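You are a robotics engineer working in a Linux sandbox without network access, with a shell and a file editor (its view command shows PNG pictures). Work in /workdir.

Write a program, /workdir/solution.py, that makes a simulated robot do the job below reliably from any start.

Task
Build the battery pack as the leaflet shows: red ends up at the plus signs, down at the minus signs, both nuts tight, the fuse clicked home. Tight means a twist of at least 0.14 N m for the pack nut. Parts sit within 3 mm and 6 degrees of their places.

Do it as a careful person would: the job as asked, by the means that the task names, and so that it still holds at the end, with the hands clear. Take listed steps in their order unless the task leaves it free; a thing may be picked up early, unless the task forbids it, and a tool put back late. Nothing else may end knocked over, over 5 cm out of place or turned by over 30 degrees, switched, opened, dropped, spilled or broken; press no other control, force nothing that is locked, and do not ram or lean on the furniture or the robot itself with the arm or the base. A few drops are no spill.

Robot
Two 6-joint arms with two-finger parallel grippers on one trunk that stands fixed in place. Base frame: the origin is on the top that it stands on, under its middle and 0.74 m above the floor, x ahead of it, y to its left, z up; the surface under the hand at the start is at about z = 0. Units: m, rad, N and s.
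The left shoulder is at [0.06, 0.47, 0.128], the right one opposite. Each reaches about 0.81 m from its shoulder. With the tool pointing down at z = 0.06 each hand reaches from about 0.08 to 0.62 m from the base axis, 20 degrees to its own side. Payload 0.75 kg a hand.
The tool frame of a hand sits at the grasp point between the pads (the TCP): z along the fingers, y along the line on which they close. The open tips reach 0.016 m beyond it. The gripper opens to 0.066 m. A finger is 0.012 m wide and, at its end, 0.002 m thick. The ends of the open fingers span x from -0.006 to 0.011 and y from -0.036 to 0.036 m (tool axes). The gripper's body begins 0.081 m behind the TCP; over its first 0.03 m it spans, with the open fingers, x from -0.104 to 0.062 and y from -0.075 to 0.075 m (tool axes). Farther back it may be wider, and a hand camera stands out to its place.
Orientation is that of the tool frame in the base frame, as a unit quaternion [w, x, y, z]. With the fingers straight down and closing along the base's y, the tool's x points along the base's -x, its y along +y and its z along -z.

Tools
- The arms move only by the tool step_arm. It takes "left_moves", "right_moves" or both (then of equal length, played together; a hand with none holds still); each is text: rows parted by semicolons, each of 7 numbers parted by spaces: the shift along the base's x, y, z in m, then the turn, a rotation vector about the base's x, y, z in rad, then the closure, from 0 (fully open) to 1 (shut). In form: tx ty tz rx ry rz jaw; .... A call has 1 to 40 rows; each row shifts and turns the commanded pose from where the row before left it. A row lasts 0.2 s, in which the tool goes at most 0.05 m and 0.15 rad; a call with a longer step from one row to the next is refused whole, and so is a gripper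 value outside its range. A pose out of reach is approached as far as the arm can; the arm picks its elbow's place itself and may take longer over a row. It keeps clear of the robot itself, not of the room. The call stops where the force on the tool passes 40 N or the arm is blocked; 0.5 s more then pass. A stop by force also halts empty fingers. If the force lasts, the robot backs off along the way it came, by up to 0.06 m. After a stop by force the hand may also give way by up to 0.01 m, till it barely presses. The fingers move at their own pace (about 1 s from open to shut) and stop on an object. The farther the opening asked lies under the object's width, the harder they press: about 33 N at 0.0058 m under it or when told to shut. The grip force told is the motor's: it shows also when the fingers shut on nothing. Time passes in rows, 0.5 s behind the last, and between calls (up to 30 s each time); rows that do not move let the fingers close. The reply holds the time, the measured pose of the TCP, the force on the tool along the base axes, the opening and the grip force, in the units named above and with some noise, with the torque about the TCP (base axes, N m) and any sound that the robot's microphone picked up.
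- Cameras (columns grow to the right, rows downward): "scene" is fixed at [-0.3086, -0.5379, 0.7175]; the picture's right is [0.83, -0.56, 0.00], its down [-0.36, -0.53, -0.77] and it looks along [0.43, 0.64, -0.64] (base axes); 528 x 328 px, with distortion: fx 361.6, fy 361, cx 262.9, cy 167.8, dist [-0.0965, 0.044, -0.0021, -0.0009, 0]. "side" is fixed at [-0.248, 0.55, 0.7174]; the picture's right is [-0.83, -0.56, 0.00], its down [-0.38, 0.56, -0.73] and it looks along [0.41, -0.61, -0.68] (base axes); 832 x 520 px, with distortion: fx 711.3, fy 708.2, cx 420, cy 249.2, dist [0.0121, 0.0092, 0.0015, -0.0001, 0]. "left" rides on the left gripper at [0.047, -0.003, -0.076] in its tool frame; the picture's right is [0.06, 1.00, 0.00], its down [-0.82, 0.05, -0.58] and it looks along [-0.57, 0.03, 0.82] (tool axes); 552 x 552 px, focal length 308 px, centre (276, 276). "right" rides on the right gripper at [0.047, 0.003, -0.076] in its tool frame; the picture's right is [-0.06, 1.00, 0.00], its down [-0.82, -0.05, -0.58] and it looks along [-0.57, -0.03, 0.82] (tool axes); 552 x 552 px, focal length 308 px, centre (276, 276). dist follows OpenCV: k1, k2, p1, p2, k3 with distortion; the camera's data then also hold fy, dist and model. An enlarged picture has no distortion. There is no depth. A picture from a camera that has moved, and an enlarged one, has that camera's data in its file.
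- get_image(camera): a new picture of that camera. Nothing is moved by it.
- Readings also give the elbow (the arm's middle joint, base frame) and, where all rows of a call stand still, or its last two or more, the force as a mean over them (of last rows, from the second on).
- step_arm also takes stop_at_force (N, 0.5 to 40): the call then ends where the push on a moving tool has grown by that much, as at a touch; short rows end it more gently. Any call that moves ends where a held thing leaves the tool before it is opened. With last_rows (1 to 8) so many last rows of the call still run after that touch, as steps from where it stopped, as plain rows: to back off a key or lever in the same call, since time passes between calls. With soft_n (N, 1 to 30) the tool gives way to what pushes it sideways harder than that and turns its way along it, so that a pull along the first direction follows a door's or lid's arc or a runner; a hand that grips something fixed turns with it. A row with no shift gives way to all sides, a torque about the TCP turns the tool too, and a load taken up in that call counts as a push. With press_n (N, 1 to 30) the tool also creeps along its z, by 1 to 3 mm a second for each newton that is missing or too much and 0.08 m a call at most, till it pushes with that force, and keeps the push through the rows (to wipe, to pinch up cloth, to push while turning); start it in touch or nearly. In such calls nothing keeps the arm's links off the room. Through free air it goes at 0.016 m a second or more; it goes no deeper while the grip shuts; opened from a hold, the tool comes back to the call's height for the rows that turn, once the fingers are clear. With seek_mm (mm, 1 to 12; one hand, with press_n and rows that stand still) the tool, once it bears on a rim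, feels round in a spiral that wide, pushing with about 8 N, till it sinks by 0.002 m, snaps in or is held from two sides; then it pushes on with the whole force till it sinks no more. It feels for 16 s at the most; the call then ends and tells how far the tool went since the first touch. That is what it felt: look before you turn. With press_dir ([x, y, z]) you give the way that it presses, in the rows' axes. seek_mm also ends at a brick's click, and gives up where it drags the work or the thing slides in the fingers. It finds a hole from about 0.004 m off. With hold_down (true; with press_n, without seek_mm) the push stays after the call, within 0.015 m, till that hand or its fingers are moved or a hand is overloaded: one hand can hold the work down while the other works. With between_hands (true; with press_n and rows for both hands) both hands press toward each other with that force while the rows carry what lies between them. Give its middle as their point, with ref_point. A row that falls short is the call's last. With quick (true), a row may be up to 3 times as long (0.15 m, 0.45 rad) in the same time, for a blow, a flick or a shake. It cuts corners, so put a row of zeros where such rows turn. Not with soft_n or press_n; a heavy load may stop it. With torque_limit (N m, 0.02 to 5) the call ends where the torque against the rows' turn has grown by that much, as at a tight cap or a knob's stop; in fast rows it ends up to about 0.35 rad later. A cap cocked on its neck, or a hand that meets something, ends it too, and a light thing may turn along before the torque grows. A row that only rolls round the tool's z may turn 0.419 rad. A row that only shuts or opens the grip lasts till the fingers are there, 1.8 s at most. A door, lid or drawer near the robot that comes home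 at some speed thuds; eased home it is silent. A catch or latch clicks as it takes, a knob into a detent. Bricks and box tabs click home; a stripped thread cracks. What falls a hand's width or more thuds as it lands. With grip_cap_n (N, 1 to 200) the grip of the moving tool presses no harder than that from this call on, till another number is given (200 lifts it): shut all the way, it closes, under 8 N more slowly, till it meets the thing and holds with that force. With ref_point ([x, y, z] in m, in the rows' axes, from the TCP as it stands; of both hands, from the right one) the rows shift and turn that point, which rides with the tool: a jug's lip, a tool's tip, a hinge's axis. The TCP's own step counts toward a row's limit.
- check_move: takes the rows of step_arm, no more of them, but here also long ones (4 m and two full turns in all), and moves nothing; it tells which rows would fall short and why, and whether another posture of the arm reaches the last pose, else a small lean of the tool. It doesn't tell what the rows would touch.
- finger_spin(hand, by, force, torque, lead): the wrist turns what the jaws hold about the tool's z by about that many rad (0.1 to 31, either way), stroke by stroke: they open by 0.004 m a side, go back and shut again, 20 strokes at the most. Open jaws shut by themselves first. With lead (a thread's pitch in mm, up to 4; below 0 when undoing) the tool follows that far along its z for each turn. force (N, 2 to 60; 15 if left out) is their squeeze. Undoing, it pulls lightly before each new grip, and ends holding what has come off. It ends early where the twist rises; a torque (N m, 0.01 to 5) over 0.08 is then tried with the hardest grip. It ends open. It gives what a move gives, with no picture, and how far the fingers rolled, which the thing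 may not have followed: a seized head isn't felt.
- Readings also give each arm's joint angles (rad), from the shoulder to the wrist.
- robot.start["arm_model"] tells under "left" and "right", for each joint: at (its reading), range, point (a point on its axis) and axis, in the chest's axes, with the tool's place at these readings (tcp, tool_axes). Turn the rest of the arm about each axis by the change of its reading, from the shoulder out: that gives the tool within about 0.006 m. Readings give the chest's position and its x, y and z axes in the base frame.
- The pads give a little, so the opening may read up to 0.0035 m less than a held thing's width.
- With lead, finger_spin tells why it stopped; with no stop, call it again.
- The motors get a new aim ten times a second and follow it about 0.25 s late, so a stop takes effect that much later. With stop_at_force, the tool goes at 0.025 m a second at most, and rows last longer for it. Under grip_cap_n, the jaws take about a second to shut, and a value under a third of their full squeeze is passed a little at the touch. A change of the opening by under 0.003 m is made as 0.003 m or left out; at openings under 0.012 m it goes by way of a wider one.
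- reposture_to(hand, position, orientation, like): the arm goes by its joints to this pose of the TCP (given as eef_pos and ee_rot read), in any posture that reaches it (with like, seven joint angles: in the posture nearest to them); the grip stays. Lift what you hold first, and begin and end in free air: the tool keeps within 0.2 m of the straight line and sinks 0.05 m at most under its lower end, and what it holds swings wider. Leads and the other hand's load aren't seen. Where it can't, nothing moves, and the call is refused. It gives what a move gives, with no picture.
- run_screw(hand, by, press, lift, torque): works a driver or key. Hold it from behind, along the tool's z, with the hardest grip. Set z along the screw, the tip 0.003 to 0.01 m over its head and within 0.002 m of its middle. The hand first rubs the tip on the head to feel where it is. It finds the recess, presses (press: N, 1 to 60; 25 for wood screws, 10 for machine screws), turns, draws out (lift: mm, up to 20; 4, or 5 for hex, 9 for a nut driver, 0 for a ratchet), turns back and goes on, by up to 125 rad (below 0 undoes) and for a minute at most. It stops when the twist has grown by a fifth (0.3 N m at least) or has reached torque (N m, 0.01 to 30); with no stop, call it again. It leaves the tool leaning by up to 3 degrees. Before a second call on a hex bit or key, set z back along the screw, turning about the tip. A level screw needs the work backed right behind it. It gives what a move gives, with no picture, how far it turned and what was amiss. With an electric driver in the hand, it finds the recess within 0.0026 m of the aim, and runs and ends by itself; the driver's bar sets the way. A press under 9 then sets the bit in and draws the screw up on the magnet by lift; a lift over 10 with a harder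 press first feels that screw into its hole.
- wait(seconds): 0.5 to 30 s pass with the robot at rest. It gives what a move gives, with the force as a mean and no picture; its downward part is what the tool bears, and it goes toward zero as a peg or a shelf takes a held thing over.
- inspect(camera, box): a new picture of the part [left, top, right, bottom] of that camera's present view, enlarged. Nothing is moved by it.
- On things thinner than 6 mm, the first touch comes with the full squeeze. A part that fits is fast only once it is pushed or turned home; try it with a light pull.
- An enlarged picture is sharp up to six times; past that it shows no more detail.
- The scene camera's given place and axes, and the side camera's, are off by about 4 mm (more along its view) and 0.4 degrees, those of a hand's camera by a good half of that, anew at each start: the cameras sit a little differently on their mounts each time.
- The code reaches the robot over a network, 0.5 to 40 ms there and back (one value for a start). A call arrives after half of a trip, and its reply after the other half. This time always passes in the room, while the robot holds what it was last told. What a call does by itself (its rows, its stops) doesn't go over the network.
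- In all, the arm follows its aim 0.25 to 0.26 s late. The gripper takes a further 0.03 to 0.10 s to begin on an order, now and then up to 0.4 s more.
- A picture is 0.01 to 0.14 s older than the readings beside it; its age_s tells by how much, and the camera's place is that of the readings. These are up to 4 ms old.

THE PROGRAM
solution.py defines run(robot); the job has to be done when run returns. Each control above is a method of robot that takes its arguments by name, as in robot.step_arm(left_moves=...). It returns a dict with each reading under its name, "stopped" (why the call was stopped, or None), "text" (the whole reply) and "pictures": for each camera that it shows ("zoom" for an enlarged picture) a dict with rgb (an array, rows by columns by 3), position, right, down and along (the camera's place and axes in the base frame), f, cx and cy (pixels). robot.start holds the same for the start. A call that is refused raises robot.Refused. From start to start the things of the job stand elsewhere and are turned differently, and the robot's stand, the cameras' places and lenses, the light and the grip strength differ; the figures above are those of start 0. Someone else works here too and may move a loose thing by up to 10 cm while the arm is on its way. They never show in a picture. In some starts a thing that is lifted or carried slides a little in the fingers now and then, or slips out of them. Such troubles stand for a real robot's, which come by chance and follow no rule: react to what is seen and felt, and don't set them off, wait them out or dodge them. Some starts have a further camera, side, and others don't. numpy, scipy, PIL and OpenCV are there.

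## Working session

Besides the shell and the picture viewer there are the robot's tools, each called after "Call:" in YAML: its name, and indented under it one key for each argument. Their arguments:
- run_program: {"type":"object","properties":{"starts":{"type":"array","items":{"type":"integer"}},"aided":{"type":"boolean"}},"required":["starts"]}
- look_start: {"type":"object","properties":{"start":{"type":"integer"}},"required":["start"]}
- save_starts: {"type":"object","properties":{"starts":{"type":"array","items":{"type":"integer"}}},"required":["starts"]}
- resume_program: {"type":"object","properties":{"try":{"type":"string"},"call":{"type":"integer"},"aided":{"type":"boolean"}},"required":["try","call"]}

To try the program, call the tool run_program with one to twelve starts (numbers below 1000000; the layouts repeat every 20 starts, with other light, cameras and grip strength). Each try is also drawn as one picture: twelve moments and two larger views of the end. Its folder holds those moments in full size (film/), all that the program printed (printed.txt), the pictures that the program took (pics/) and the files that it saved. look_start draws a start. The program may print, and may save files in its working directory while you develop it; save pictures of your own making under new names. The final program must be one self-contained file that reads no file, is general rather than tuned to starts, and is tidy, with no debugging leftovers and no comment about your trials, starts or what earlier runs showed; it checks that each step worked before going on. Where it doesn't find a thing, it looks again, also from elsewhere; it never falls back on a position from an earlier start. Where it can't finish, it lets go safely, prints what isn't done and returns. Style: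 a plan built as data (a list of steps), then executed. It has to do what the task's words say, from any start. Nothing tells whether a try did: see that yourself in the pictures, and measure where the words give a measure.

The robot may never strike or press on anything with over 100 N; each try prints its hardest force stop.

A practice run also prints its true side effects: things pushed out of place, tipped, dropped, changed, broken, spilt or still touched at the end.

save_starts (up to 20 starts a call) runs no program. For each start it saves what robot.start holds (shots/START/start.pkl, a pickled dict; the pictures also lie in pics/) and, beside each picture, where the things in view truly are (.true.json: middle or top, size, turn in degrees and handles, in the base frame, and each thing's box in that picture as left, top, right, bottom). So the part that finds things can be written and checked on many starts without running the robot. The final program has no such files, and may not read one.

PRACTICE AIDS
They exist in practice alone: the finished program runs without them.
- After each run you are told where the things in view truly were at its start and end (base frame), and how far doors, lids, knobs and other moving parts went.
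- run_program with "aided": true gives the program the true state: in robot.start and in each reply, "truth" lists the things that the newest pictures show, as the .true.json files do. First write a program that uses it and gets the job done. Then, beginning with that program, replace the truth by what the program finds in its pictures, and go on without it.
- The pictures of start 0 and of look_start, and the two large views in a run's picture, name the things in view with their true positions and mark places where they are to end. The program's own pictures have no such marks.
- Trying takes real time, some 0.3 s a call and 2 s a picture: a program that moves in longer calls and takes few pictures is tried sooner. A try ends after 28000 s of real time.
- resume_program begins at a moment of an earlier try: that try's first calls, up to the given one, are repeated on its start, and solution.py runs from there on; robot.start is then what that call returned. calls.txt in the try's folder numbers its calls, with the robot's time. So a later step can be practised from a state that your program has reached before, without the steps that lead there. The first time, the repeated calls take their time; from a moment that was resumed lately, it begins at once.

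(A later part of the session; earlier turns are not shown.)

```bash
cd /workdir/dev; cat src/h_work.py; cat hook.py
```

```text
# ---------------------------------------------------------------- travelling and looking

FITTED = (4, 4, 3, 0.3, 0.3, 0.3)
TRAVEL_ROOM, WIDE_ROOM = 0.006, 0.02
# Places to look from, for the left hand (the right one's are mirrored): position, yaw and pitch in degrees.
OVERVIEWS = [((0.25, 0.18, 0.3), 0, 0), ((0.07, 0.18, 0.3), 0, 0)]
SIDE_VIEWS = [((0.16, 0.27, 0.2), -70, 10), ((0.3, 0.27, 0.22), -110, 10), ((0.2, 0.04, 0.22), 60, 0),
              ((0.1, 0.1, 0.24), -130, 0), ((0.3, 0.36, 0.25), 0, 0), ((0.0, 0.22, 0.25), -150, 0)]
HOLDER_VIEWS = [((0.0, 0.12, 0.155), -90, 34), ((0.03, 0.07, 0.16), -126, 0), ((-0.06, 0.04, 0.16), -23, 0)]


def backed(T, distance):
    return T @ pose((0, 0, -distance))


def raised(T, height):
    return shifted(T, height * EZ)


def level(T):
    return flat(*T[:2, 3], 0, yaw_of(T))


def looking(arm, position, yaw, pitch, origin=(0, 0, 0)):
    """A tool pose with the fingers down, leaning forward by pitch, mirrored for the right hand."""
    sign = arm.chain.sign
    return pose(np.array(position) * (1, sign, 1) + origin,
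                about_z(sign * yaw * DEG) @ about_y(-pitch * DEG) @ fingers_down(0))


class Traveller(Body):
    """The robot with what it knows of the table: it finds clear ways and looks for things."""

    def __init__(self, robot):
        super().__init__(robot)
        self.scene, self.wanted = Scene(), None
        self.holder, self.mishaps, self.dice = self.scene.holder, 0, np.random.default_rng(0)

    def whim(self):
        """A chance cost that grows with each mishap, so that a step is not tried in the same way again and again."""
        return 0.4 * self.mishaps * self.dice.random()

    def room(self, arm, tool, width, without=(), load=None, apart=None):
        """The spare room round a hand at a tool pose, and round a load given as (thing, grip).

        apart is the other hand as (tool pose, width); without it that hand is taken to be out of the way.
        """
        hand = Hand.at(width)
        points, needs = hand.skin, hand.room
        if load:
            points = np.vstack([points, apply(load[1], load[0].kind.skin)])
            needs, without = np.r_[needs, np.zeros(len(load[0].kind.skin))], (*without, load[0])
        points = apply(tool, points)
        distance = self.scene.distance(points, without)
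        if apart:
            distance = np.minimum(distance, Hand.at(apart[1]).shape.distance(apply(inv(apart[0]), points)))
        return float(np.min(distance - needs))

    def room_at(self, arm, q, width):
        other, load = self.other(arm), (arm.load, arm.grip) if arm.load else None
        if not arm.chain.clears_trunk(q):
            return -0.01
        return self.room(arm, arm.chain.tool(q), width, load=load, apart=(other.tool, other.width))

    def routes(self, arm, goal):
        """Ways to some joint angles: direct, by way of higher places, and by way of the arm's resting place."""
        yield [arm.sweep(goal)]
        here, there = arm.tool, arm.chain.tool(goal)
        for by_rest, height in itertools.product((0, 1), (0.1, 0.14, 0.18, 0.23, 0.3)):
            up = arm.line(raised(here, max(0.0, height - here[2, 3])))
            down = arm.line(raised(there, max(0.0, height - there[2, 3])), goal)
            if up and down:
                stops = [up[-1], *[self.resting(arm)] * by_rest, down[-1]]
                paths = [up, *(arm.sweep(b, a) for a, b in zip(stops, stops[1:])), down[::-1]]
                yield [path for path in paths if np.abs(path[-1] - path[0]).max() > 0.004] or paths

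    def travel(self, arm, goal, opening=None, make_way=True):
        """Take a hand to a pose by a clear way, its empty fingers going to an opening; the other hand makes way."""
        q = arm.chain.solve(goal)
        if q is None:
            raise Blocked(f"the {arm.side} arm does not reach")
        other, width = self.other(arm), max(arm.width, opening or 0)
        if make_way and (norm((other.tool - goal)[:2, 3]) < 0.25 or other.tool[1, 3] * other.chain.sign < 0.08):
            self.rest(other)
        ends = [(arm.chain.tool(end), min(TRAVEL_ROOM, self.room_at(arm, end, width) - 0.001)) for end in (arm.joints, q)]

        def needed(stop, most):
            tool = arm.chain.tool(stop)
            return min(most, *(room + 0.15 * max(0.0, norm((tool - T)[:3, 3]) - 0.02) for T, room in ends))

        for most in (WIDE_ROOM, TRAVEL_ROOM):
            for route in self.routes(arm, q):
                if all(self.room_at(arm, stop, width) >= needed(stop, most) for path in route for stop in path[1:]):
                    if opening:
                        arm.jaw = 1 - opening / OPENING
                    return self.follow({arm: route})
        raise Blocked(f"no way is clear for the {arm.side} hand")

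    def resting(self, arm):
        return arm.chain.solve(looking(arm, (0.15, 0.28, 0.24), -40, 0))

    def rest(self, arm, make_way=True):
        """Take a hand to its resting place; where the other one is in its way, that one goes first."""
        if np.abs(arm.joints - self.resting(arm)).max() > 0.1:
            try:
                self.travel(arm, arm.chain.tool(self.resting(arm)), make_way=False)
            except Blocked:
                if not make_way:
                    raise
                self.rest(self.other(arm), False)
                self.rest(arm, False)

    def tour(self, places, arms):
        """Pictures from each place that an arm can get to."""
        for place, arm in itertools.product(places, arms):
            try:
                self.travel(arm, looking(arm, *place), None if arm.load else OPENING)
            except Blocked:
                continue
            yield arm, self.view(arm)

    def sight_fingers(self, calibration, arm, view):
        edges, bare, along = finger_edges(arm.width), copy.copy(view), view.camera[:3, 2]
        bare.cover = []
        guesses = snap(bare, edges, [shifted(arm.tool, along * depth * MM) for depth in (-6, -3, 0, 3, 6)], 0.008, along)
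        found = best_of(fit(bare, edges, T, (4, 4, 4, 0.3, 0.3, 0.3), arm.tool) for T in guesses)
        keep("fingers", bare, [(edges, found.pose)])  #dev
        if found.share > 0.8:
            calibration.add_fingers(arm, view, found)

    def calibrate(self):
        """Find the arms' true joint angles and cameras from pictures of their fingers and of the holder."""
        calibration, holder, found = Calibration(self.arms), self.holder, Fit(np.eye(4))
        for arm, view in self.tour(OVERVIEWS + SIDE_VIEWS, self.arms):
            if not calibration.has_fingers(arm):
                self.sight_fingers(calibration, arm, view)
            found = found if found.merit > 0.7 else spot_holder(view)
            if found.merit > 0.7 and all(map(calibration.has_fingers, self.arms)):
                break
        else:
            raise Trouble("the holder or the fingers are not seen")
        holder.pose, holder.sure, misfit = level(found.pose), True, np.inf
        for arm in self.arms:
            reach = 0.05
            for place in HOLDER_VIEWS:
                self.travel(arm, looking(arm, *place, origin=holder.pose[:3, 3]))
                view = self.view(arm, np.vstack([holder.corners + step * reach for step in (EX + EY, -EX - EY, EX - EY, EY - EX)]))
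                found = refine(view, holder.shape, [holder.pose @ flat(0, 0, 0, turn * DEG) for turn in range(-8, 9, 4)], reach, ROUGH)
                if found.merit < 0.7:
                    view = self.view(arm)
                    found = spot_holder(view)
                keep("calibrate", view, [(holder.shape, found.pose)])  #dev
                if found.merit < 0.65:
                    raise Trouble("the holder is not where it was")
                calibration.add(arm, view, found)
                misfit, holder.pose, reach = calibration.solve(), calibration.thing, 0.02
                trace("  calibrate", arm.side, found.share, found.count, "misfit", misfit, arm.offsets / DEG, holder.pose[:2, 3] / MM)  #dev
        if misfit > 15:
            raise Trouble("the pictures of the holder disagree")

    def survey(self, *wanted):
        """Find all things anew; look on from other places while one of the wanted kinds is not found."""
        scene, held = self.scene, [arm.load for arm in self.arms]
        for thing in scene.things:
            thing.sure = thing in held or (thing.sure and thing.kind in WHITE_THINGS)
        views = [view for _, view in self.tour(OVERVIEWS, self.arms)]
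        if not all(map(scene.found, WHITE_THINGS)):
            scene.find_white_things(views)
        others = self.tour(SIDE_VIEWS, self.arms[::-1])
        while views:
            for kind in (self.holder.kind, *LOOSE):
                scene.search(views, kind, kind is self.wanted)
            for view in views:  #dev
                keep("survey", view, [(t.shape, t.pose) for t in scene.things if t.sure])  #dev
            lacking = [kind for kind in wanted if len(scene.found(kind)) < len(scene.all(kind))]
            views = [view for _, view in itertools.islice(others, 1 if lacking or not self.holder.sure else 0)]
        if not self.holder.sure or not scene.found(LEAFLET):
            raise Trouble("the holder or the leaflet is not seen")
        scene.floor = 0.0

    def sight(self, arm, thing, view=None, reach=0.008, spread=None):
        """Measure from near by where a thing lies."""
        kind, last = thing.kind, level(thing.pose) if thing is self.holder else thing.pose
        view = view or self.view(arm, thing.corners)
        view = view.behind(self.scene.cover(thing if thing in self.scene.things else self.holder))
        guesses = [pose(last[:3, 3], about_z(turn * DEG) @ last[:3, :3]) for turn in (0, -3, 3, -7, 7)[:1 if kind.round else 5]]
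        spread = spread or (kind.spread if thing in self.scene.things else FITTED)
        found = refine(view, kind.shape, guesses, reach, spread)
        if found.merit < 0.65:
            found = best_of([found, refine(view, kind.shape, [*guesses, found.pose], max(2 * reach, kind.reach), spread)])
        trace("  sight", str(thing), found.share, found.count, "moved", gap_between(thing.pose, found.pose) * np.repeat([1e3, 57.3], 3), found.pose[:3, 3] / MM)  #dev
        keep("sight " + str(thing), view, [(kind.shape, found.pose)])  #dev
        self.note_sighting(thing, found if found.merit > 0.4 else None)

    def note_sighting(self, thing, found):
        thing.sure = found is not None
        if not thing.sure:
            self.scene.misses += [(thing.kind, thing.pose[:2, 3])] * (thing.kind in LOOSE)
            raise Trouble(f"the {thing} is not where it was")
        thing.pose = found.pose
        for holding in self.arms:
            if holding.load is thing:
                holding.grip = inv(holding.tool) @ found.pose

    def hover(self, arm, place):
        """Bring a hand, with its fingers down, to a place."""
        ways = [(norm(q - arm.joints) + 3 * self.whim(), yaw) for yaw in np.arange(0, 360, 30) * DEG
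                if (q := arm.chain.solve(pose(place, fingers_down(yaw)))) is not None]
        for _, yaw in sorted(ways):
            if self.room(arm, pose(place, fingers_down(yaw)), OPENING) > TRAVEL_ROOM:
                return self.travel(arm, pose(place, fingers_down(yaw)), None if arm.load else OPENING)
        raise Blocked(f"the {arm.side} arm does not reach")

    def examine(self, thing):
        """See from near by how a thing lies that may have fallen."""
        middle = apply(thing.pose, thing.shape.middle)
        for arm, height in itertools.product(sorted(self.arms, key=lambda arm: norm(arm.chain.shoulder - middle)), (0.075, 0.13)):
            with contextlib.suppress(Blocked):
                self.hover(arm, middle + height * EZ)
                break
        view = self.view(arm, middle + (thing.shape.radius + 0.025) * np.vstack([np.eye(3), -np.eye(3)]))
        found = self.scene.look_again(view, thing)
        keep("examine", view, [(thing.shape, (found or thing).pose)])  #dev
        trace("  examine", str(thing), found and found.merit, (found or thing).pose[:3, 3] / MM, (found or thing).pose[:3, 2], truly(self, str(thing)))  #dev
        self.note_sighting(thing, found)

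    def sight_load(self, arm):
        """Measure how a thing sits in the fingers."""
        thing = arm.load
        view, tool = self.view(arm, thing.corners).behind(self.scene.cover(thing)), arm.tool
        pinch, spread, axes = tool @ pose((0, 0, TIP - arm.grasp.depth / 2)), (2, 2, 0.5, 1.5, 1, 3), tool[:3, [2, 0, 1]]
        found = refine(view, thing.shape, [thing.pose], 0.002, spread, axes)
        if found.merit < 0.7:
            swung = [pinch @ pose(matrix=about_y(turn * DEG)) @ inv(pinch) @ thing.pose for turn in range(-30, 31, 5)]
            slid = refine(view, thing.shape, swung, 0.012, spread, axes)
            found = slid if slid.merit > found.merit + 0.12 else found
        trace("  in hand", str(thing), found.share, found.count, "off", (np.kron(np.eye(2), tool[:3, :3].T) @ gap_between(thing.pose, found.pose)) * np.repeat([1e3, 57.3], 3), arm.width)  #dev
        keep("in hand " + str(thing), view, [(thing.shape, found.pose)])  #dev
        if found.merit < 0.35:
            raise Trouble(f"the {thing} is not seen in the fingers")
        thing.pose, arm.grip = found.pose, inv(arm.tool) @ found.pose


# ---- dev harness
import pickle, time
np.set_printoptions(precision=2, suppress=True, linewidth=200)
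_LOG = dict(calls=[], views=[], t=0, n=0)
def trace(*a):
    with open('trace.txt', 'a') as f: print(f"[{_LOG['n']:3d} {_LOG['t']:5.0f}]", *[round(float(x), 3) if isinstance(x, (float, np.floating)) else x for x in a], file=f)
def keep(label, view, items, **more):
    ok = cv2.imencode('.png', view.rgb.astype(np.uint8)[:, :, ::-1])[1].tobytes()
    _LOG['views'].append(dict(label=label, n=_LOG['n'], rgb=ok, f=view.f, cx=view.centre[0] + .5, cy=view.centre[1] + .5, camera=view.camera,
        items=[(T, [a for a in find_edges(view, s, T, 2)]) for s, T in items], cover=[T for _, T in view.cover], width=getattr(view, 'width', .066), **more))
class _Proxy:
    def __init__(s, r): s._r = r; s.start = r.start; s.Refused = r.Refused; s.truth = r.start.get('truth')
    def __getattr__(s, name):
        def f(**k):
            t0 = time.time(); r = getattr(s._r, name)(**k); _LOG.setdefault('real', []).append(time.time() - t0); _LOG['n'] += 1; _LOG['t'] = r.get('time', _LOG['t'])
            if r.get('truth'): s.truth = r['truth']
            _LOG['calls'].append(dict(name=name, args=k, reply={a: b for a, b in r.items() if a != 'pictures'}))
            extra = [l for l in r['text'].split('\n') if not l.startswith(('time', 'left_', 'right_', 'left joints', 'right joints', 'chest'))]
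            if name not in ('get_image', 'inspect') and (extra or r['stopped']): trace('   >>', name, r['stopped'], extra)
            return r
        return f
_run = run
def run(robot):
    t0 = time.time()
    try: _run(_Proxy(robot))
    finally:
        pickle.dump(_LOG, open('log.pkl', 'wb')); trace('real', time.time() - t0, 'cpu', time.process_time())
def truth(robot, name):
    return [t for t in robot.truth if t['name'] == name]

import io, base64
class _P(pickle.Pickler):
    def persistent_id(s, o):
        if isinstance(o, _Proxy): return 'robot'
        if isinstance(o, Kind) and o in _KINDS: return ('kind', _KINDS.index(o))
        if isinstance(o, Seat) and o in NUT_SEATS: return ('seat', NUT_SEATS.index(o))
        if isinstance(o, Grasp):
            for i, k in enumerate(_KINDS):
                if o in k.grasps: return ('grasp', i, k.grasps.index(o))
        if isinstance(o, type) and o.__name__ in globals() and globals()[o.__name__] is o and o.__module__ == Kind.__module__: return ('class', o.__name__)
    def reducer_override(s, o):
        if type(o).__module__ == Kind.__module__ and not isinstance(o, type) and hasattr(o, '__dict__') and not callable(o): return (object.__new__, (type(o),), o.__dict__)
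        return NotImplemented
_KINDS = [*WHITE_THINGS, HOLDER, *LOOSE]
def checkpoint(job, number, words):
    trace('==== step', number, words)
    reply, job.reply = job.reply, None; f = io.BytesIO(); _P(f).dump((job, number)); job.reply = reply
    _LOG.setdefault('states', {})[number] = (_LOG['n'], f.getvalue())
    pickle.dump(_LOG, open('log.pkl', 'wb'))
def load_state(data, robot):
    class U(pickle.Unpickler):
        def persistent_load(s, p): return robot if p == 'robot' else NUT_SEATS[p[1]] if p[0] == 'seat' else globals()[p[1]] if p[0] == 'class' else _KINDS[p[1]] if p[0] == 'kind' else _KINDS[p[1]].grasps[p[2]]
    return U(io.BytesIO(data)).load()
def resumed(robot):
    if RESUME is None: return Job(robot), 0
    _LOG['n'] = RESUME[0]; job, number = load_state(base64.b64decode(RESUME[1]), robot); job.reply = robot.start
    return job, number

def say(job, arm, *w):
    r = job.reply; trace('  ', *w, 'F', r[arm.side + '_force'], 'w', arm.width, 'tip', apply(inv(job.holder.pose) @ arm.tool, (0, 0, TIP)) / MM, 'lean', arm.tool[:2, 2] / DEG, 'lag', (arm.aimed - arm.read) / DEG)
def truly(job, *names): return [(t['name'][-6:], [round(1000 * c) for c in t['centre']], t['yaw'], t['tilt']) for t in job.robot.truth or () if any(n in t['name'] for n in names)]
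def log_lag(arm, before, ways):
    _LOG.setdefault('lags', []).append(dict(n=_LOG['n'], side=arm.side, before=before, ways=ways, read=arm.read.copy(), joints=arm.joints, aimed=arm.aimed.copy(), aim=arm.aim.copy(), bias=arm.bias.copy(), lead=arm.lead(arm.joints, ways)))
```

```bash
cd /workdir/dev; cat src/c_fit.py src/e_arm.py
```

```text
# ---------------------------------------------------------------- fitting shapes to pictures

class View:
    """A picture with its camera's pose; cover lists (shape, pose) of things that may be in the way."""

    def __init__(self, picture, camera, cover=()):
        self.rgb = picture["rgb"].astype(np.float32)
        self.f, self.centre = picture["f"], np.array([picture["cx"], picture["cy"]]) - 0.5
        self.camera, self.cover = camera, list(cover)
        self.size = np.array(self.rgb.shape[1::-1])
        self.blurs = {}

    def behind(self, cover):
        """The same picture with more things in the way."""
        view = copy.copy(self)
        view.cover = self.cover + list(cover)
        return view

    def blurred(self, width):
        if width not in self.blurs:
            self.blurs[width] = cv2.GaussianBlur(self.rgb, (0, 0), width)
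        return self.blurs[width]

    def project(self, points):
        local = apply(inv(self.camera), points)
        return self.centre + self.f * local[..., :2] / np.maximum(local[..., 2:], 1e-3)

    def scale(self, point):
        """Pixels to the metre at a point."""
        return self.f / max(apply(inv(self.camera), point)[2], 0.03)

    def on_level(self, pixels, z):
        pixels = (np.asarray(pixels, float) - self.centre) / self.f
        ray = np.concatenate([pixels, np.ones(pixels.shape[:-1] + (1,))], axis=-1) @ self.camera[:3, :3].T
        return self.camera[:3, 3] + ray * (z - self.camera[2, 3]) / np.minimum(ray[..., 2:], -1e-3)

    def shows(self, points):
        """Which of the points are in the picture and not behind its cover."""
        pixels = self.project(points)
        shown = np.all((pixels > 3) & (pixels < self.size - 4), axis=1)
        for shape, T in self.cover:
            back = inv(T)
            shown &= ~shape.hides(apply(back, points), apply(back, self.camera[:3, 3]))
        return shown

    def sample(self, pixels, blur=0.6):
        pixels = np.asarray(pixels, np.float32)
        return cv2.remap(self.blurred(blur), pixels[..., 0], pixels[..., 1], cv2.INTER_LINEAR,
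                         borderMode=cv2.BORDER_REPLICATE)

    def outline(self, shape, T):
        """The shape's visible edge points: in its own frame, in the picture, outward normals, paints."""
        rows = shape.edges(apply(inv(T), self.camera[:3, 3]))
        rows = rows[self.shows(apply(T, rows[:, :3]))]
        pixels, ahead, inside = (self.project(apply(T, rows[:, :3] + 1e-4 * step))
                                 for step in (0, rows[:, 3:6], rows[:, 6:9]))
        normals = (ahead - pixels)[:, ::-1] * (1, -1)
        normals /= np.maximum(np.linalg.norm(normals, axis=1, keepdims=True), 1e-9)
        normals *= np.where(np.sum(normals * (inside - pixels), axis=1) > 0, -1, 1)[:, None]
        return rows[:, :3], pixels, normals, rows[:, 9:]

    def exposure(self, shape, T):
        """The share of the shape's edges that this picture would show."""
        rows = shape.edges(apply(inv(T), self.camera[:3, 3]))
        return float(np.mean(self.shows(apply(T, rows[:, :3])))) if len(rows) else 0.0


def contrast(step, paints):
    """How well colour steps (inside less outside; points by tries by rgb) agree with the paints."""
    plain = 0.4 * np.sqrt(np.einsum("ntc,ntc->nt", step, step))
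    return np.where(np.any(paints, axis=1)[:, None], (step @ paints[:, :, None].astype(np.float32))[..., 0], plain)


def find_edges(view, shape, T, reach):
    """For each visible edge point, how far out along its normal the edge is seen (pixels), or nan."""
    points, pixels, normals, paints = view.outline(shape, T)
    if not len(points):
        return points, pixels, normals, np.zeros(0)
    offsets = np.arange(-reach - 1, reach + 1.01, 0.5)
    profile = view.sample(pixels[:, None] + offsets[None, :, None] * normals[:, None])
    score, offsets = contrast(profile[:, :-4] - profile[:, 4:], paints), offsets[2:-2]
    peaks = (score[:, 1:-1] >= score[:, :-2]) & (score[:, 1:-1] > score[:, 2:]) & (score[:, 1:-1] > 9)
    liking = peaks * np.sqrt(np.abs(score[:, 1:-1])) * np.exp(-0.5 * (offsets[1:-1] / reach) ** 2)
    best, rows = liking.argmax(1) + 1, np.arange(len(points))
    before, top, after = (score[rows, best + k] for k in (-1, 0, 1))
    found = offsets[best] + 0.25 * (before - after) / np.minimum(before - 2 * top + after, -1e-6)
    return points, pixels, normals, np.where(peaks.any(1), found, np.nan)


def snap(view, shape, guesses, reach, across=EZ):
    """Slide each guessed pose by up to reach, square to across, to where its edges match; the best come first."""
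    flats = swing(EZ, across)[:, :2].T
    span = reach * view.scale(guesses[0][:3, 3])
    steps = int(np.clip(span / 1.5, 2, 14))
    slides = np.array([pair for pair in itertools.product(range(-steps, steps + 1), repeat=2)
                       if np.hypot(*pair) <= steps]) @ flats * reach / steps
    stride = round(max(1.5, span / steps) * 2) / 2
    ranked = []
    for T in guesses:
        points, _, normals, paints = view.outline(shape, T)
        if len(points) < 12:
            continue
        some = slice(None, None, max(1, len(points) // 120))
        pixels, out = view.project(apply(T, points[some])[:, None] + slides), stride * normals[some, None]
        step = view.sample(pixels - out, 0.6 * stride) - view.sample(pixels + out, 0.6 * stride)
        score = np.clip(contrast(step, paints[some]), -10, 35).mean(0) * len(points) / (len(points) + 15)
        score *= 1 - 0.15 * np.sum(slides ** 2, axis=1) / reach ** 2
        ranked.append((score.max(), shifted(T, slides[score.argmax()])))
    return [T for _, T in sorted(ranked, key=lambda pair: -pair[0])]


class Fit:
    """A fitted pose, the share and number of edge points that agree, and what they tell (information)."""

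    def __init__(self, T, share=0.0, count=0, information=np.zeros((6, 6))):
        self.pose, self.share, self.count, self.information = T, share, count, information

    @property
    def merit(self):
        return self.share * self.count / (self.count + 8)

    @property
    def evidence(self):
        return self.share * self.count


def best_of(fits):
    return max(fits, key=lambda found: found.merit, default=Fit(np.eye(4)))


def fit(view, shape, T, spread, prior=None, reaches=(6, 4, 3, 2, 2), axes=np.eye(3)):
    """Fit the shape's pose; spread is how far it may be from prior, along (mm) and about (degrees) the axes."""
    prior = T if prior is None else prior
    to_axes = np.kron(np.eye(2), axes.T @ prior[:3, :3]) / (np.array(spread) * np.repeat([MM, DEG], 3))[:, None]
    stiffness = to_axes.T @ to_axes
    for reach in reaches:
        points, pixels, normals, gaps = find_edges(view, shape, T, reach)
        total, seen = len(gaps), np.isfinite(gaps)
        if seen.sum() < 8:
            return Fit(T)
        points, pixels, normals, gaps = points[seen], pixels[seen], normals[seen], gaps[seen]
        moved = points + 1e-6 * np.concatenate([np.eye(3)[:, None] + 0 * points, np.cross(np.eye(3)[:, None], points)])
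        slopes = 1e6 * np.sum((view.project(apply(T, moved)) - pixels) * normals, axis=2).T
        away, step = six_of(inv(prior) @ T), np.zeros(6)
        for scale in np.geomspace(reach, max(0.7, reach / 4), 5):
            weights = 1 / (1 + ((gaps - slopes @ step) / scale) ** 2) ** 2
            information = slopes.T @ (weights[:, None] * slopes)
            step = np.linalg.solve(information + stiffness, slopes.T @ (weights * gaps) - stiffness @ away)
        T = T @ nudge(step)
    agree = int(np.sum(np.abs(gaps - slopes @ step) < max(1.0, 0.25 * MM * view.scale(T[:3, 3]))))
    return Fit(T, agree / total, agree, information)


def polish(view, shape, found, spread, prior, tilts):
    """Try the fit again from poses tilted by each of these angles, since a steep view tells little of the tilt."""
    for tilt in tilts:
        middle = pose(apply(found.pose, shape.middle * (1, 1, 0.6)))
        turns = [pose(matrix=rot(tilt * DEG * np.array([np.cos(way), np.sin(way), 0]))) for way in np.arange(6) * 60 * DEG]
        found = best_of([found] + [fit(view, shape, middle @ turn @ inv(middle) @ found.pose, spread, prior, (5, 3, 2, 2))
                                   for turn in turns])
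    return found
# ---------------------------------------------------------------- moving the arms

FAST, STEADY, SLOW = (0.036, 0.13), (0.016, 0.08), (0.004, 0.03)
STILL = np.array([0.015, 0.02, 0.03, 0.04, 0.04, 0.08]) * DEG
# A joint trails its aim by its friction, which grows with the weight that it bears, and sags under that weight.
FRICTION = np.array([0.11, 0.6, 0.58, 0.09, 0.21, 0.17]) * DEG
FRICTION_BY_WEIGHT = np.array([0, 0.095, -0.065, -0.052, 0.188, 0]) * DEG
SAG = np.array([0, -0.252, -0.115, -0.822, -0.4, 0]) * DEG
STIFFNESS = np.array([43, 265, 227, 10.4, 37, 10.4])
JOINT_SCATTER, AIM_SCATTER = np.full(6, 0.07 * DEG), np.r_[np.array([0.5, 0.5, 1.0]) * MM, [0.1 * DEG] * 3]


class Trouble(Exception):
    """Something did not go as planned."""


class Blocked(Trouble):
    """An arm has no way to where it is wanted."""


def told_camera(picture):
    axes = np.array([picture[name] for name in ("right", "down", "along")]).T
    return pose(picture["position"], Rotation.from_matrix(axes).as_matrix())


class Arm:
    """One arm. Its joints trail their aims, so each aim leads its joint; a Kalman filter keeps track of the aim."""

    def __init__(self, robot, side):
        self.side, self.chain = side, Chain(side)
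        self.offsets, self.mount, self.jaw = np.zeros(6), MOUNTS[side], 0.0
        self.load, self.grasp, self.grip = None, None, np.eye(4)
        lens = robot.start["pictures"][side]
        self.focus, self.centre, self.size = lens["f"], (lens["cx"], lens["cy"]), np.array(lens["rgb"].shape[1::-1])
        self.note(robot.start)
        self.told_mount = inv(self.chain.tool(self.read)) @ told_camera(lens)
        self.resync()

    def note(self, reply):
        w, x, y, z = reply[self.side + "_ee_rot"]
        self.read, self.width = np.array(reply[self.side + "_joint angles"])[JOINTS], reply[self.side + "_gripper_width"]
        self.locate(pose(reply[self.side + "_eef_pos"], Rotation.from_quat([x, y, z, w]).as_matrix()))

    def locate(self, told):
        """Refine the joints' readings by the tool's pose, which is told more finely."""
        trust = np.repeat([10.0, 0.7], 3)
        slopes = trust[:, None] * self.chain.jacobian(self.read)
        error = trust * gap_between(self.chain.tool(self.read), told)
        self.read = self.read + np.linalg.solve(slopes.T @ slopes + np.eye(6), slopes.T @ error)
        if self.load:
            self.load.pose = self.tool @ self.grip

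    def resync(self):
        """Take it that the aim just holds the arm where it stands, as it does after a call that the robot steered."""
        self.bias, self.ways = np.zeros(6), np.zeros(6)
        self.aimed = self.read + self.lead(self.joints, self.ways)
        self.aim = self.chain.tool(self.aimed)
        self.doubt = np.diag(np.r_[within((1.5, 1.5, 4), (0.5, 0.5, 0.5)), JOINT_SCATTER] ** 2)

    @property
    def joints(self):
        return self.read + self.offsets

    @property
    def tool(self):
        return self.chain.tool(self.joints)

    @property
    def camera(self):
        return self.tool @ self.mount

    @property
    def rolled(self):
        """The wrist's roll, counted in the way that tightens a nut."""
        return -self.chain.sign * self.read[5]

    def outlook(self, tool, cover):
        """A blank picture from this hand's camera at a tool pose, which tells what would be in sight."""
        blank = dict(rgb=np.zeros((*self.size[::-1], 1)), f=self.focus, cx=self.centre[0], cy=self.centre[1])
        return View(blank, tool @ self.mount, [(Hand.at(self.width).cover, tool), *cover])

    def lead(self, q, ways):
        """How far the aims have to be ahead of joints that move in these ways."""
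        weight = self.chain.gravity(q)
        return self.bias + SAG * weight + ways * (FRICTION + FRICTION_BY_WEIGHT * np.abs(weight))

    def line(self, goal, start=None):
        """Joint angles along the straight way to a pose, or None where it is out of reach."""
        path = [self.joints if start is None else start]
        here = self.chain.tool(path[0])
        way = gap_between(here, goal)
        count = int(max(norm(way[:3]) / 0.01, norm(way[3:]) / 0.08)) + 1
        for share in np.arange(1, count + 1) / count:
            q = self.chain.solve(between(here, goal, share))
            if q is None or np.abs(q - path[-1]).max() > 0.6:
                return None
            path.append(q)
        return path

    def sweep(self, goal, start=None):
        """Joint angles along the way to other joint angles."""
        start = self.joints if start is None else start
        return list(np.linspace(start, goal, int(np.abs(goal - start).max() / 0.05) + 2))

    def aims_for(self, path, pace):
        """One aim for each row, easing in and out, and the way in which each joint moves last."""
        path, tools = np.array(path), [self.chain.tool(q) for q in path]
        steps = [gap_between(a, b) for a, b in zip(tools, tools[1:])]
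        rows = np.r_[0, np.cumsum([max(norm(s[:3]) / pace[0], norm(s[3:]) / pace[1], 1e-9) for s in steps])]
        speeds = np.r_[0.5, np.ones(int(np.ceil(rows[-1] - 1.2))), 0.5, 0.2] if rows[-1] > 0.7 else np.array([2.0, 1.0])
        marks = np.r_[0, np.cumsum(speeds)] * rows[-1] / speeds.sum()
        stops = np.stack([np.interp(marks, rows, column) for column in path.T], axis=1)
        ways = np.sign(np.diff(stops, axis=0)) * (np.ptp(stops, axis=0) > STILL)
        return [q - self.offsets + self.lead(q, way) for q, way in zip(stops[1:], ways)], ways[-1]

    def rows_for(self, aims):
        rows = []
        for q in aims:
            goal = self.chain.tool(q)
            way = gap_between(self.aim, goal)
            for left in range(int(max(norm(way[:3]) / 0.048, norm(way[3:]) / 0.145)) + 1, 0, -1):
                step = np.round(gap_between(self.aim, goal) / left, 4)
                self.aim = pose(self.aim[:3, 3] + step[:3], rot(step[3:]) @ self.aim[:3, :3])
                rows.append(step)
            self.aimed = q
        return rows

    def scatter(self):
        """The covariance of where the joints come to rest."""
        slopes = np.linalg.inv(self.chain.jacobian(self.aimed)) * AIM_SCATTER
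        return slopes @ slopes.T + np.diag(JOINT_SCATTER ** 2)

    def learn(self, before, ways):
        """Correct what is known of the aim, and of each joint's own bias, by where a move in free air has ended."""
        fading, used = np.exp(-norm(self.read - before) / 0.4 - 0.05), ways * (self.read - before) > 0.04 * DEG
        keeps, fresh = np.r_[np.ones(6), [fading] * 6], np.r_[np.zeros(6), (1 - fading ** 2) * JOINT_SCATTER ** 2]
        self.bias, self.doubt = fading * self.bias, np.outer(keeps, keeps) * self.doubt + np.diag(fresh)
        to_base = np.block([[np.eye(3), np.zeros((3, 3))], [np.zeros((3, 3)), self.aim[:3, :3]]])
        slopes = np.hstack([np.linalg.solve(self.chain.jacobian(self.aimed), to_base), -np.eye(6)])[used]
        gain = self.doubt @ slopes.T @ np.linalg.inv(slopes @ self.doubt @ slopes.T + self.scatter()[np.ix_(used, used)])
        step = gain @ (self.read + self.lead(self.joints, ways) - self.aimed)[used]
        log_lag(self, before, ways)  #dev
        self.doubt -= gain @ slopes @ self.doubt
        self.aim = pose(self.aim[:3, 3] + step[:3], self.aim[:3, :3] @ rot(step[3:6]))
        self.bias += step[6:]

    def correction(self, goal, point, slack):
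        """The step that brings a point of the tool to its place, with few joints moving and fewer turning round."""
        error = gap_between(self.tool @ pose(point), goal @ pose(point)) / slack
        slopes, scatter = self.chain.jacobian(self.joints, point) / slack[:, None], self.scatter()
        best = (np.inf, None)
        for used in map(np.array, itertools.product((0.0, 1.0), repeat=6)):
            some = slopes * used
            step = np.linalg.solve(some.T @ some + 25 * np.eye(6), some.T @ error)
            turning = np.diag((step * self.ways <= 0) * (0.15 * FRICTION) ** 2)
            cost = np.sum((error - some @ step) ** 2) + 0.6 * np.trace(some @ (scatter + turning) @ some.T)
            best = min(best, (cost, step), key=lambda pair: pair[0])
        return best[1]


class Body:
    """Both arms, and the calls that move them."""

    def __init__(self, robot):
        self.robot, self.reply = robot, robot.start
        self.left, self.right = self.arms = Arm(robot, "left"), Arm(robot, "right")

    def other(self, arm):
        return self.right if arm is self.left else self.left

    def call(self, control, **arguments):
        try:
            self.reply = getattr(self.robot, control)(**arguments)
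        except self.robot.Refused as refusal:
            raise Trouble(f"{control} was refused: {refusal}") from refusal
        for arm in self.arms:
            arm.note(self.reply)
        return self.reply

    def play(self, rows, **options):
        """Play rows (by arm) together; tells why they were stopped, if they were."""
        count = max(len(some) for some in rows.values())
        for first in range(0, count, 40):
            texts = {}
            for arm, some in rows.items():
                some = (list(some) + [np.zeros(6)] * count)[first:min(count, first + 40)]
                texts[arm.side + "_moves"] = ";".join(" ".join(f"{x:.4f}" for x in (*row, arm.jaw)) for row in some)
            reply = self.call("step_arm", **texts, **options)
            stopped = reply["stopped"] or "out of reach" * ("out of reach" in reply["text"])
            for arm in rows if stopped else ():
                arm.resync()
            for arm in self.arms:
                if arm.load and (arm.width < 0.0015 or arm in rows and "left the tool" in stopped):
                    self.lose(arm)
            if stopped:
                return stopped
        return None

    def lose(self, arm):
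        thing, arm.load = arm.load, None
        thing.sure = self.other(arm).load is thing
        thing.fallen = not thing.sure and thing.kind in LOOSE
        raise Trouble(f"the {thing} slipped out of the fingers")

    def follow(self, routes, pace=FAST, free=True):
        """Move arms along routes (paths of joint angles, one after another); free: they touch nothing at the end."""
        rows, ends = {}, {}
        for arm, route in routes.items():
            plans = [arm.aims_for(path, pace) for path in route]
            rows[arm] = arm.rows_for([aim for aims, _ in plans for aim in aims]) + [np.zeros(6)] * (2 if pace is FAST else 1)
            ends[arm] = route[-1][0] - arm.offsets, plans[-1][1]
            arm.ways = np.where(plans[-1][1], plans[-1][1], arm.ways)
        stopped = self.play(rows)
        if stopped:
            raise (Blocked if stopped == "out of reach" else Trouble)(f"a move was stopped: {stopped}")
        for arm in routes if free else ():
            arm.learn(*ends[arm])

    def straight(self, arm, goal, pace=STEADY, free=True):
        path = arm.line(goal)
        if path is None:
            raise Blocked(f"the {arm.side} arm does not reach")
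        self.follow({arm: [path]}, pace, free)

    def steer(self, arm, goal, point, slack, free=True):
        """One short step toward a pose; tells the shift and turn that a point of the tool then still lacks."""
        self.follow({arm: [[arm.joints, arm.joints + arm.correction(goal, point, slack)]]}, STEADY, free)
        error = gap_between(arm.tool @ pose(point), goal @ pose(point))
        trace("     steer", error * np.repeat([1e3, 57.3], 3))  #dev
        return error

    def settle(self, arm, goal, point, slack, tries):
        """Correct the pose in free air till a point of the tool is at its place, within slack."""
        error = gap_between(arm.tool @ pose(point), goal @ pose(point))
        for _ in range(tries):
            if norm(error / slack) < 1.25:
                break
            error = self.steer(arm, goal, point, slack)
            if norm(error[:3]) > 0.007:
                raise Trouble(f"the {arm.side} hand is held up")

    def set_jaw(self, arm, width):
        self.roll(arm, width, 0)

    def roll(self, arm, width, angle, step=0.4, **options):
        """Bring the jaws to a width, then turn the hand about its own axis; tells why that was stopped, if it was."""
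        arm.jaw, count = float(np.clip(1 - width / OPENING, 0, 1)), int(np.ceil(abs(angle) / step))
        row = np.r_[0, 0, 0, np.round(arm.aim[:3, 2] * angle / max(count, 1), 4)]
        arm.aim = pose(arm.aim[:3, 3], rot(row[3:] * count) @ arm.aim[:3, :3])
        arm.aimed = arm.aimed - np.r_[np.zeros(5), arm.chain.sign * angle]
        return self.play({arm: [np.zeros(6)] + [row] * count + [np.zeros(6)] * bool(count)}, **options)

    def press(self, arm, forces):
        """Push straight down with each force (N) in turn till something is heard, then ease off; tells if it was."""
        give = -arm.chain.jacobian(arm.joints, (0, 0, TIP))[2] / STIFFNESS
        start, heard = arm.read + arm.lead(arm.joints, np.zeros(6)), False
        for force in forces:
            stopped = self.play({arm: arm.rows_for(np.linspace(arm.aimed, start + force * give, 3)[1:]) + [np.zeros(6)] * 3})
            heard = any(sound in self.reply["text"] for sound in ("snap", "click"))
            say(self, arm, "press", force, stopped)  #dev
            if stopped or heard or norm(self.reply[arm.side + "_force"]) > 33:
                break
        eased = arm.read + arm.lead(arm.joints, np.zeros(6)) + 6 * give
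        self.play({arm: arm.rows_for(np.linspace(arm.aimed, eased, 4)[1:]) + [np.zeros(6)] * 2})
        say(self, arm, "eased")  #dev
        return heard

    def view(self, arm, points=None):
        """A picture from a hand's camera, enlarged to hold the given points."""
        box = None
        if points is not None:
            local = apply(inv(arm.camera), points)
            depth = np.maximum(local[:, 2:], 0.01)
            pixels = np.clip(arm.centre + arm.focus * local[:, :2] / depth, 0, arm.size)
            least = max(arm.size.min() / 4, 0.085 * arm.focus / depth.mean())
            side = int(min(max(1.15 * np.ptp(pixels, axis=0).max() + 20, least), arm.size.min()))
            corner = np.clip((pixels.min(0) + pixels.max(0) - side) / 2, 0, arm.size - side).astype(int)
            if side < 0.85 * arm.size.min():
                box = [int(x) for x in (*corner, *(corner + side))]
        if box:
            picture = self.robot.inspect(camera=arm.side, box=box)["pictures"]["zoom"]
        else:
            picture = self.robot.get_image(camera=arm.side)["pictures"][arm.side]
        arm.locate(told_camera(picture) @ inv(arm.told_mount))
        return View(picture, arm.camera, [(Hand.at(each.width).cover if each is arm else Hand.at(each.width).shape,
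                                           each.tool) for each in self.arms])


class Calibration:
    """Finds the arms' joint offsets and camera mounts from sightings of the fingers and of one standing thing."""

    SPREAD = np.r_[np.tile(np.r_[np.array([0.7, 0.7, 0.7, 4, 4, 4]) * DEG, [2.5 * MM] * 3, [0.25 * DEG] * 3], 2), 1, 1, 1]
    FLOOR = np.diag(np.square([0.15 * MM] * 3 + [0.12 * DEG] * 3))

    def __init__(self, arms):
        self.arms, self.fingers, self.sightings = arms, [], []
        self.values = np.zeros(27)
        self.set_arms()

    @property
    def thing(self):
        return flat(*self.values[24:26], 0, self.values[26])

    def weight(self, found):
        return np.linalg.inv(4 * np.linalg.inv(found.information + 1e-3 * np.eye(6)) + self.FLOOR)

    def has_fingers(self, arm):
        return any(sighting[0] is arm for sighting in self.fingers)

    def add_fingers(self, arm, view, found):
        self.fingers.append((arm, None, inv(view.camera) @ found.pose, self.weight(found)))

    def add(self, arm, view, found):
        if not self.sightings:
            self.values[24:] = *found.pose[:2, 3], yaw_of(found.pose)
        self.sightings.append((arm, arm.read, inv(view.camera) @ found.pose, self.weight(found)))

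    def solve(self):
        """Fit all sightings and set the arms; tells the worst misfit, in standard deviations."""
        for turn in range(10):
            prior = np.r_[self.values[:24], 0, 0, 0]
            stiffness, pull, worst = np.diag(self.SPREAD ** -2), -prior / self.SPREAD ** 2, 0
            for arm, read, seen, weight in self.fingers + self.sightings:
                first, slopes = 12 * self.arms.index(arm), np.zeros((6, 27))
                expected = inv(MOUNTS[arm.side] @ nudge(self.values[first + 6:first + 12]))
                if read is not None:
                    tool, points, axes = arm.chain.frames(read + self.values[first:first + 6])
                    expected = expected @ inv(tool) @ self.thing
                    slopes[:, first:first + 6] = -twists(self.thing, points, axes)
                    slopes[:3, 24:26], slopes[5, 26] = self.thing[:2, :3].T, 1
                slopes[:, first + 6:first + 12] = -carried(expected)
                error = six_of(inv(expected) @ seen)
                worst = max(worst, np.sqrt(error @ weight @ error))
                weight = weight / (1 + (error @ weight @ error) / 9 * (turn > 3))
                stiffness += slopes.T @ weight @ slopes
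                pull += slopes.T @ weight @ error
            self.values += np.linalg.solve(stiffness, pull)
        self.set_arms()
        return worst

    def set_arms(self):
        for arm, values in zip(self.arms, self.values[:24].reshape(2, 12)):
            arm.offsets, arm.mount = values[:6].copy(), MOUNTS[arm.side] @ nudge(values[6:])
```

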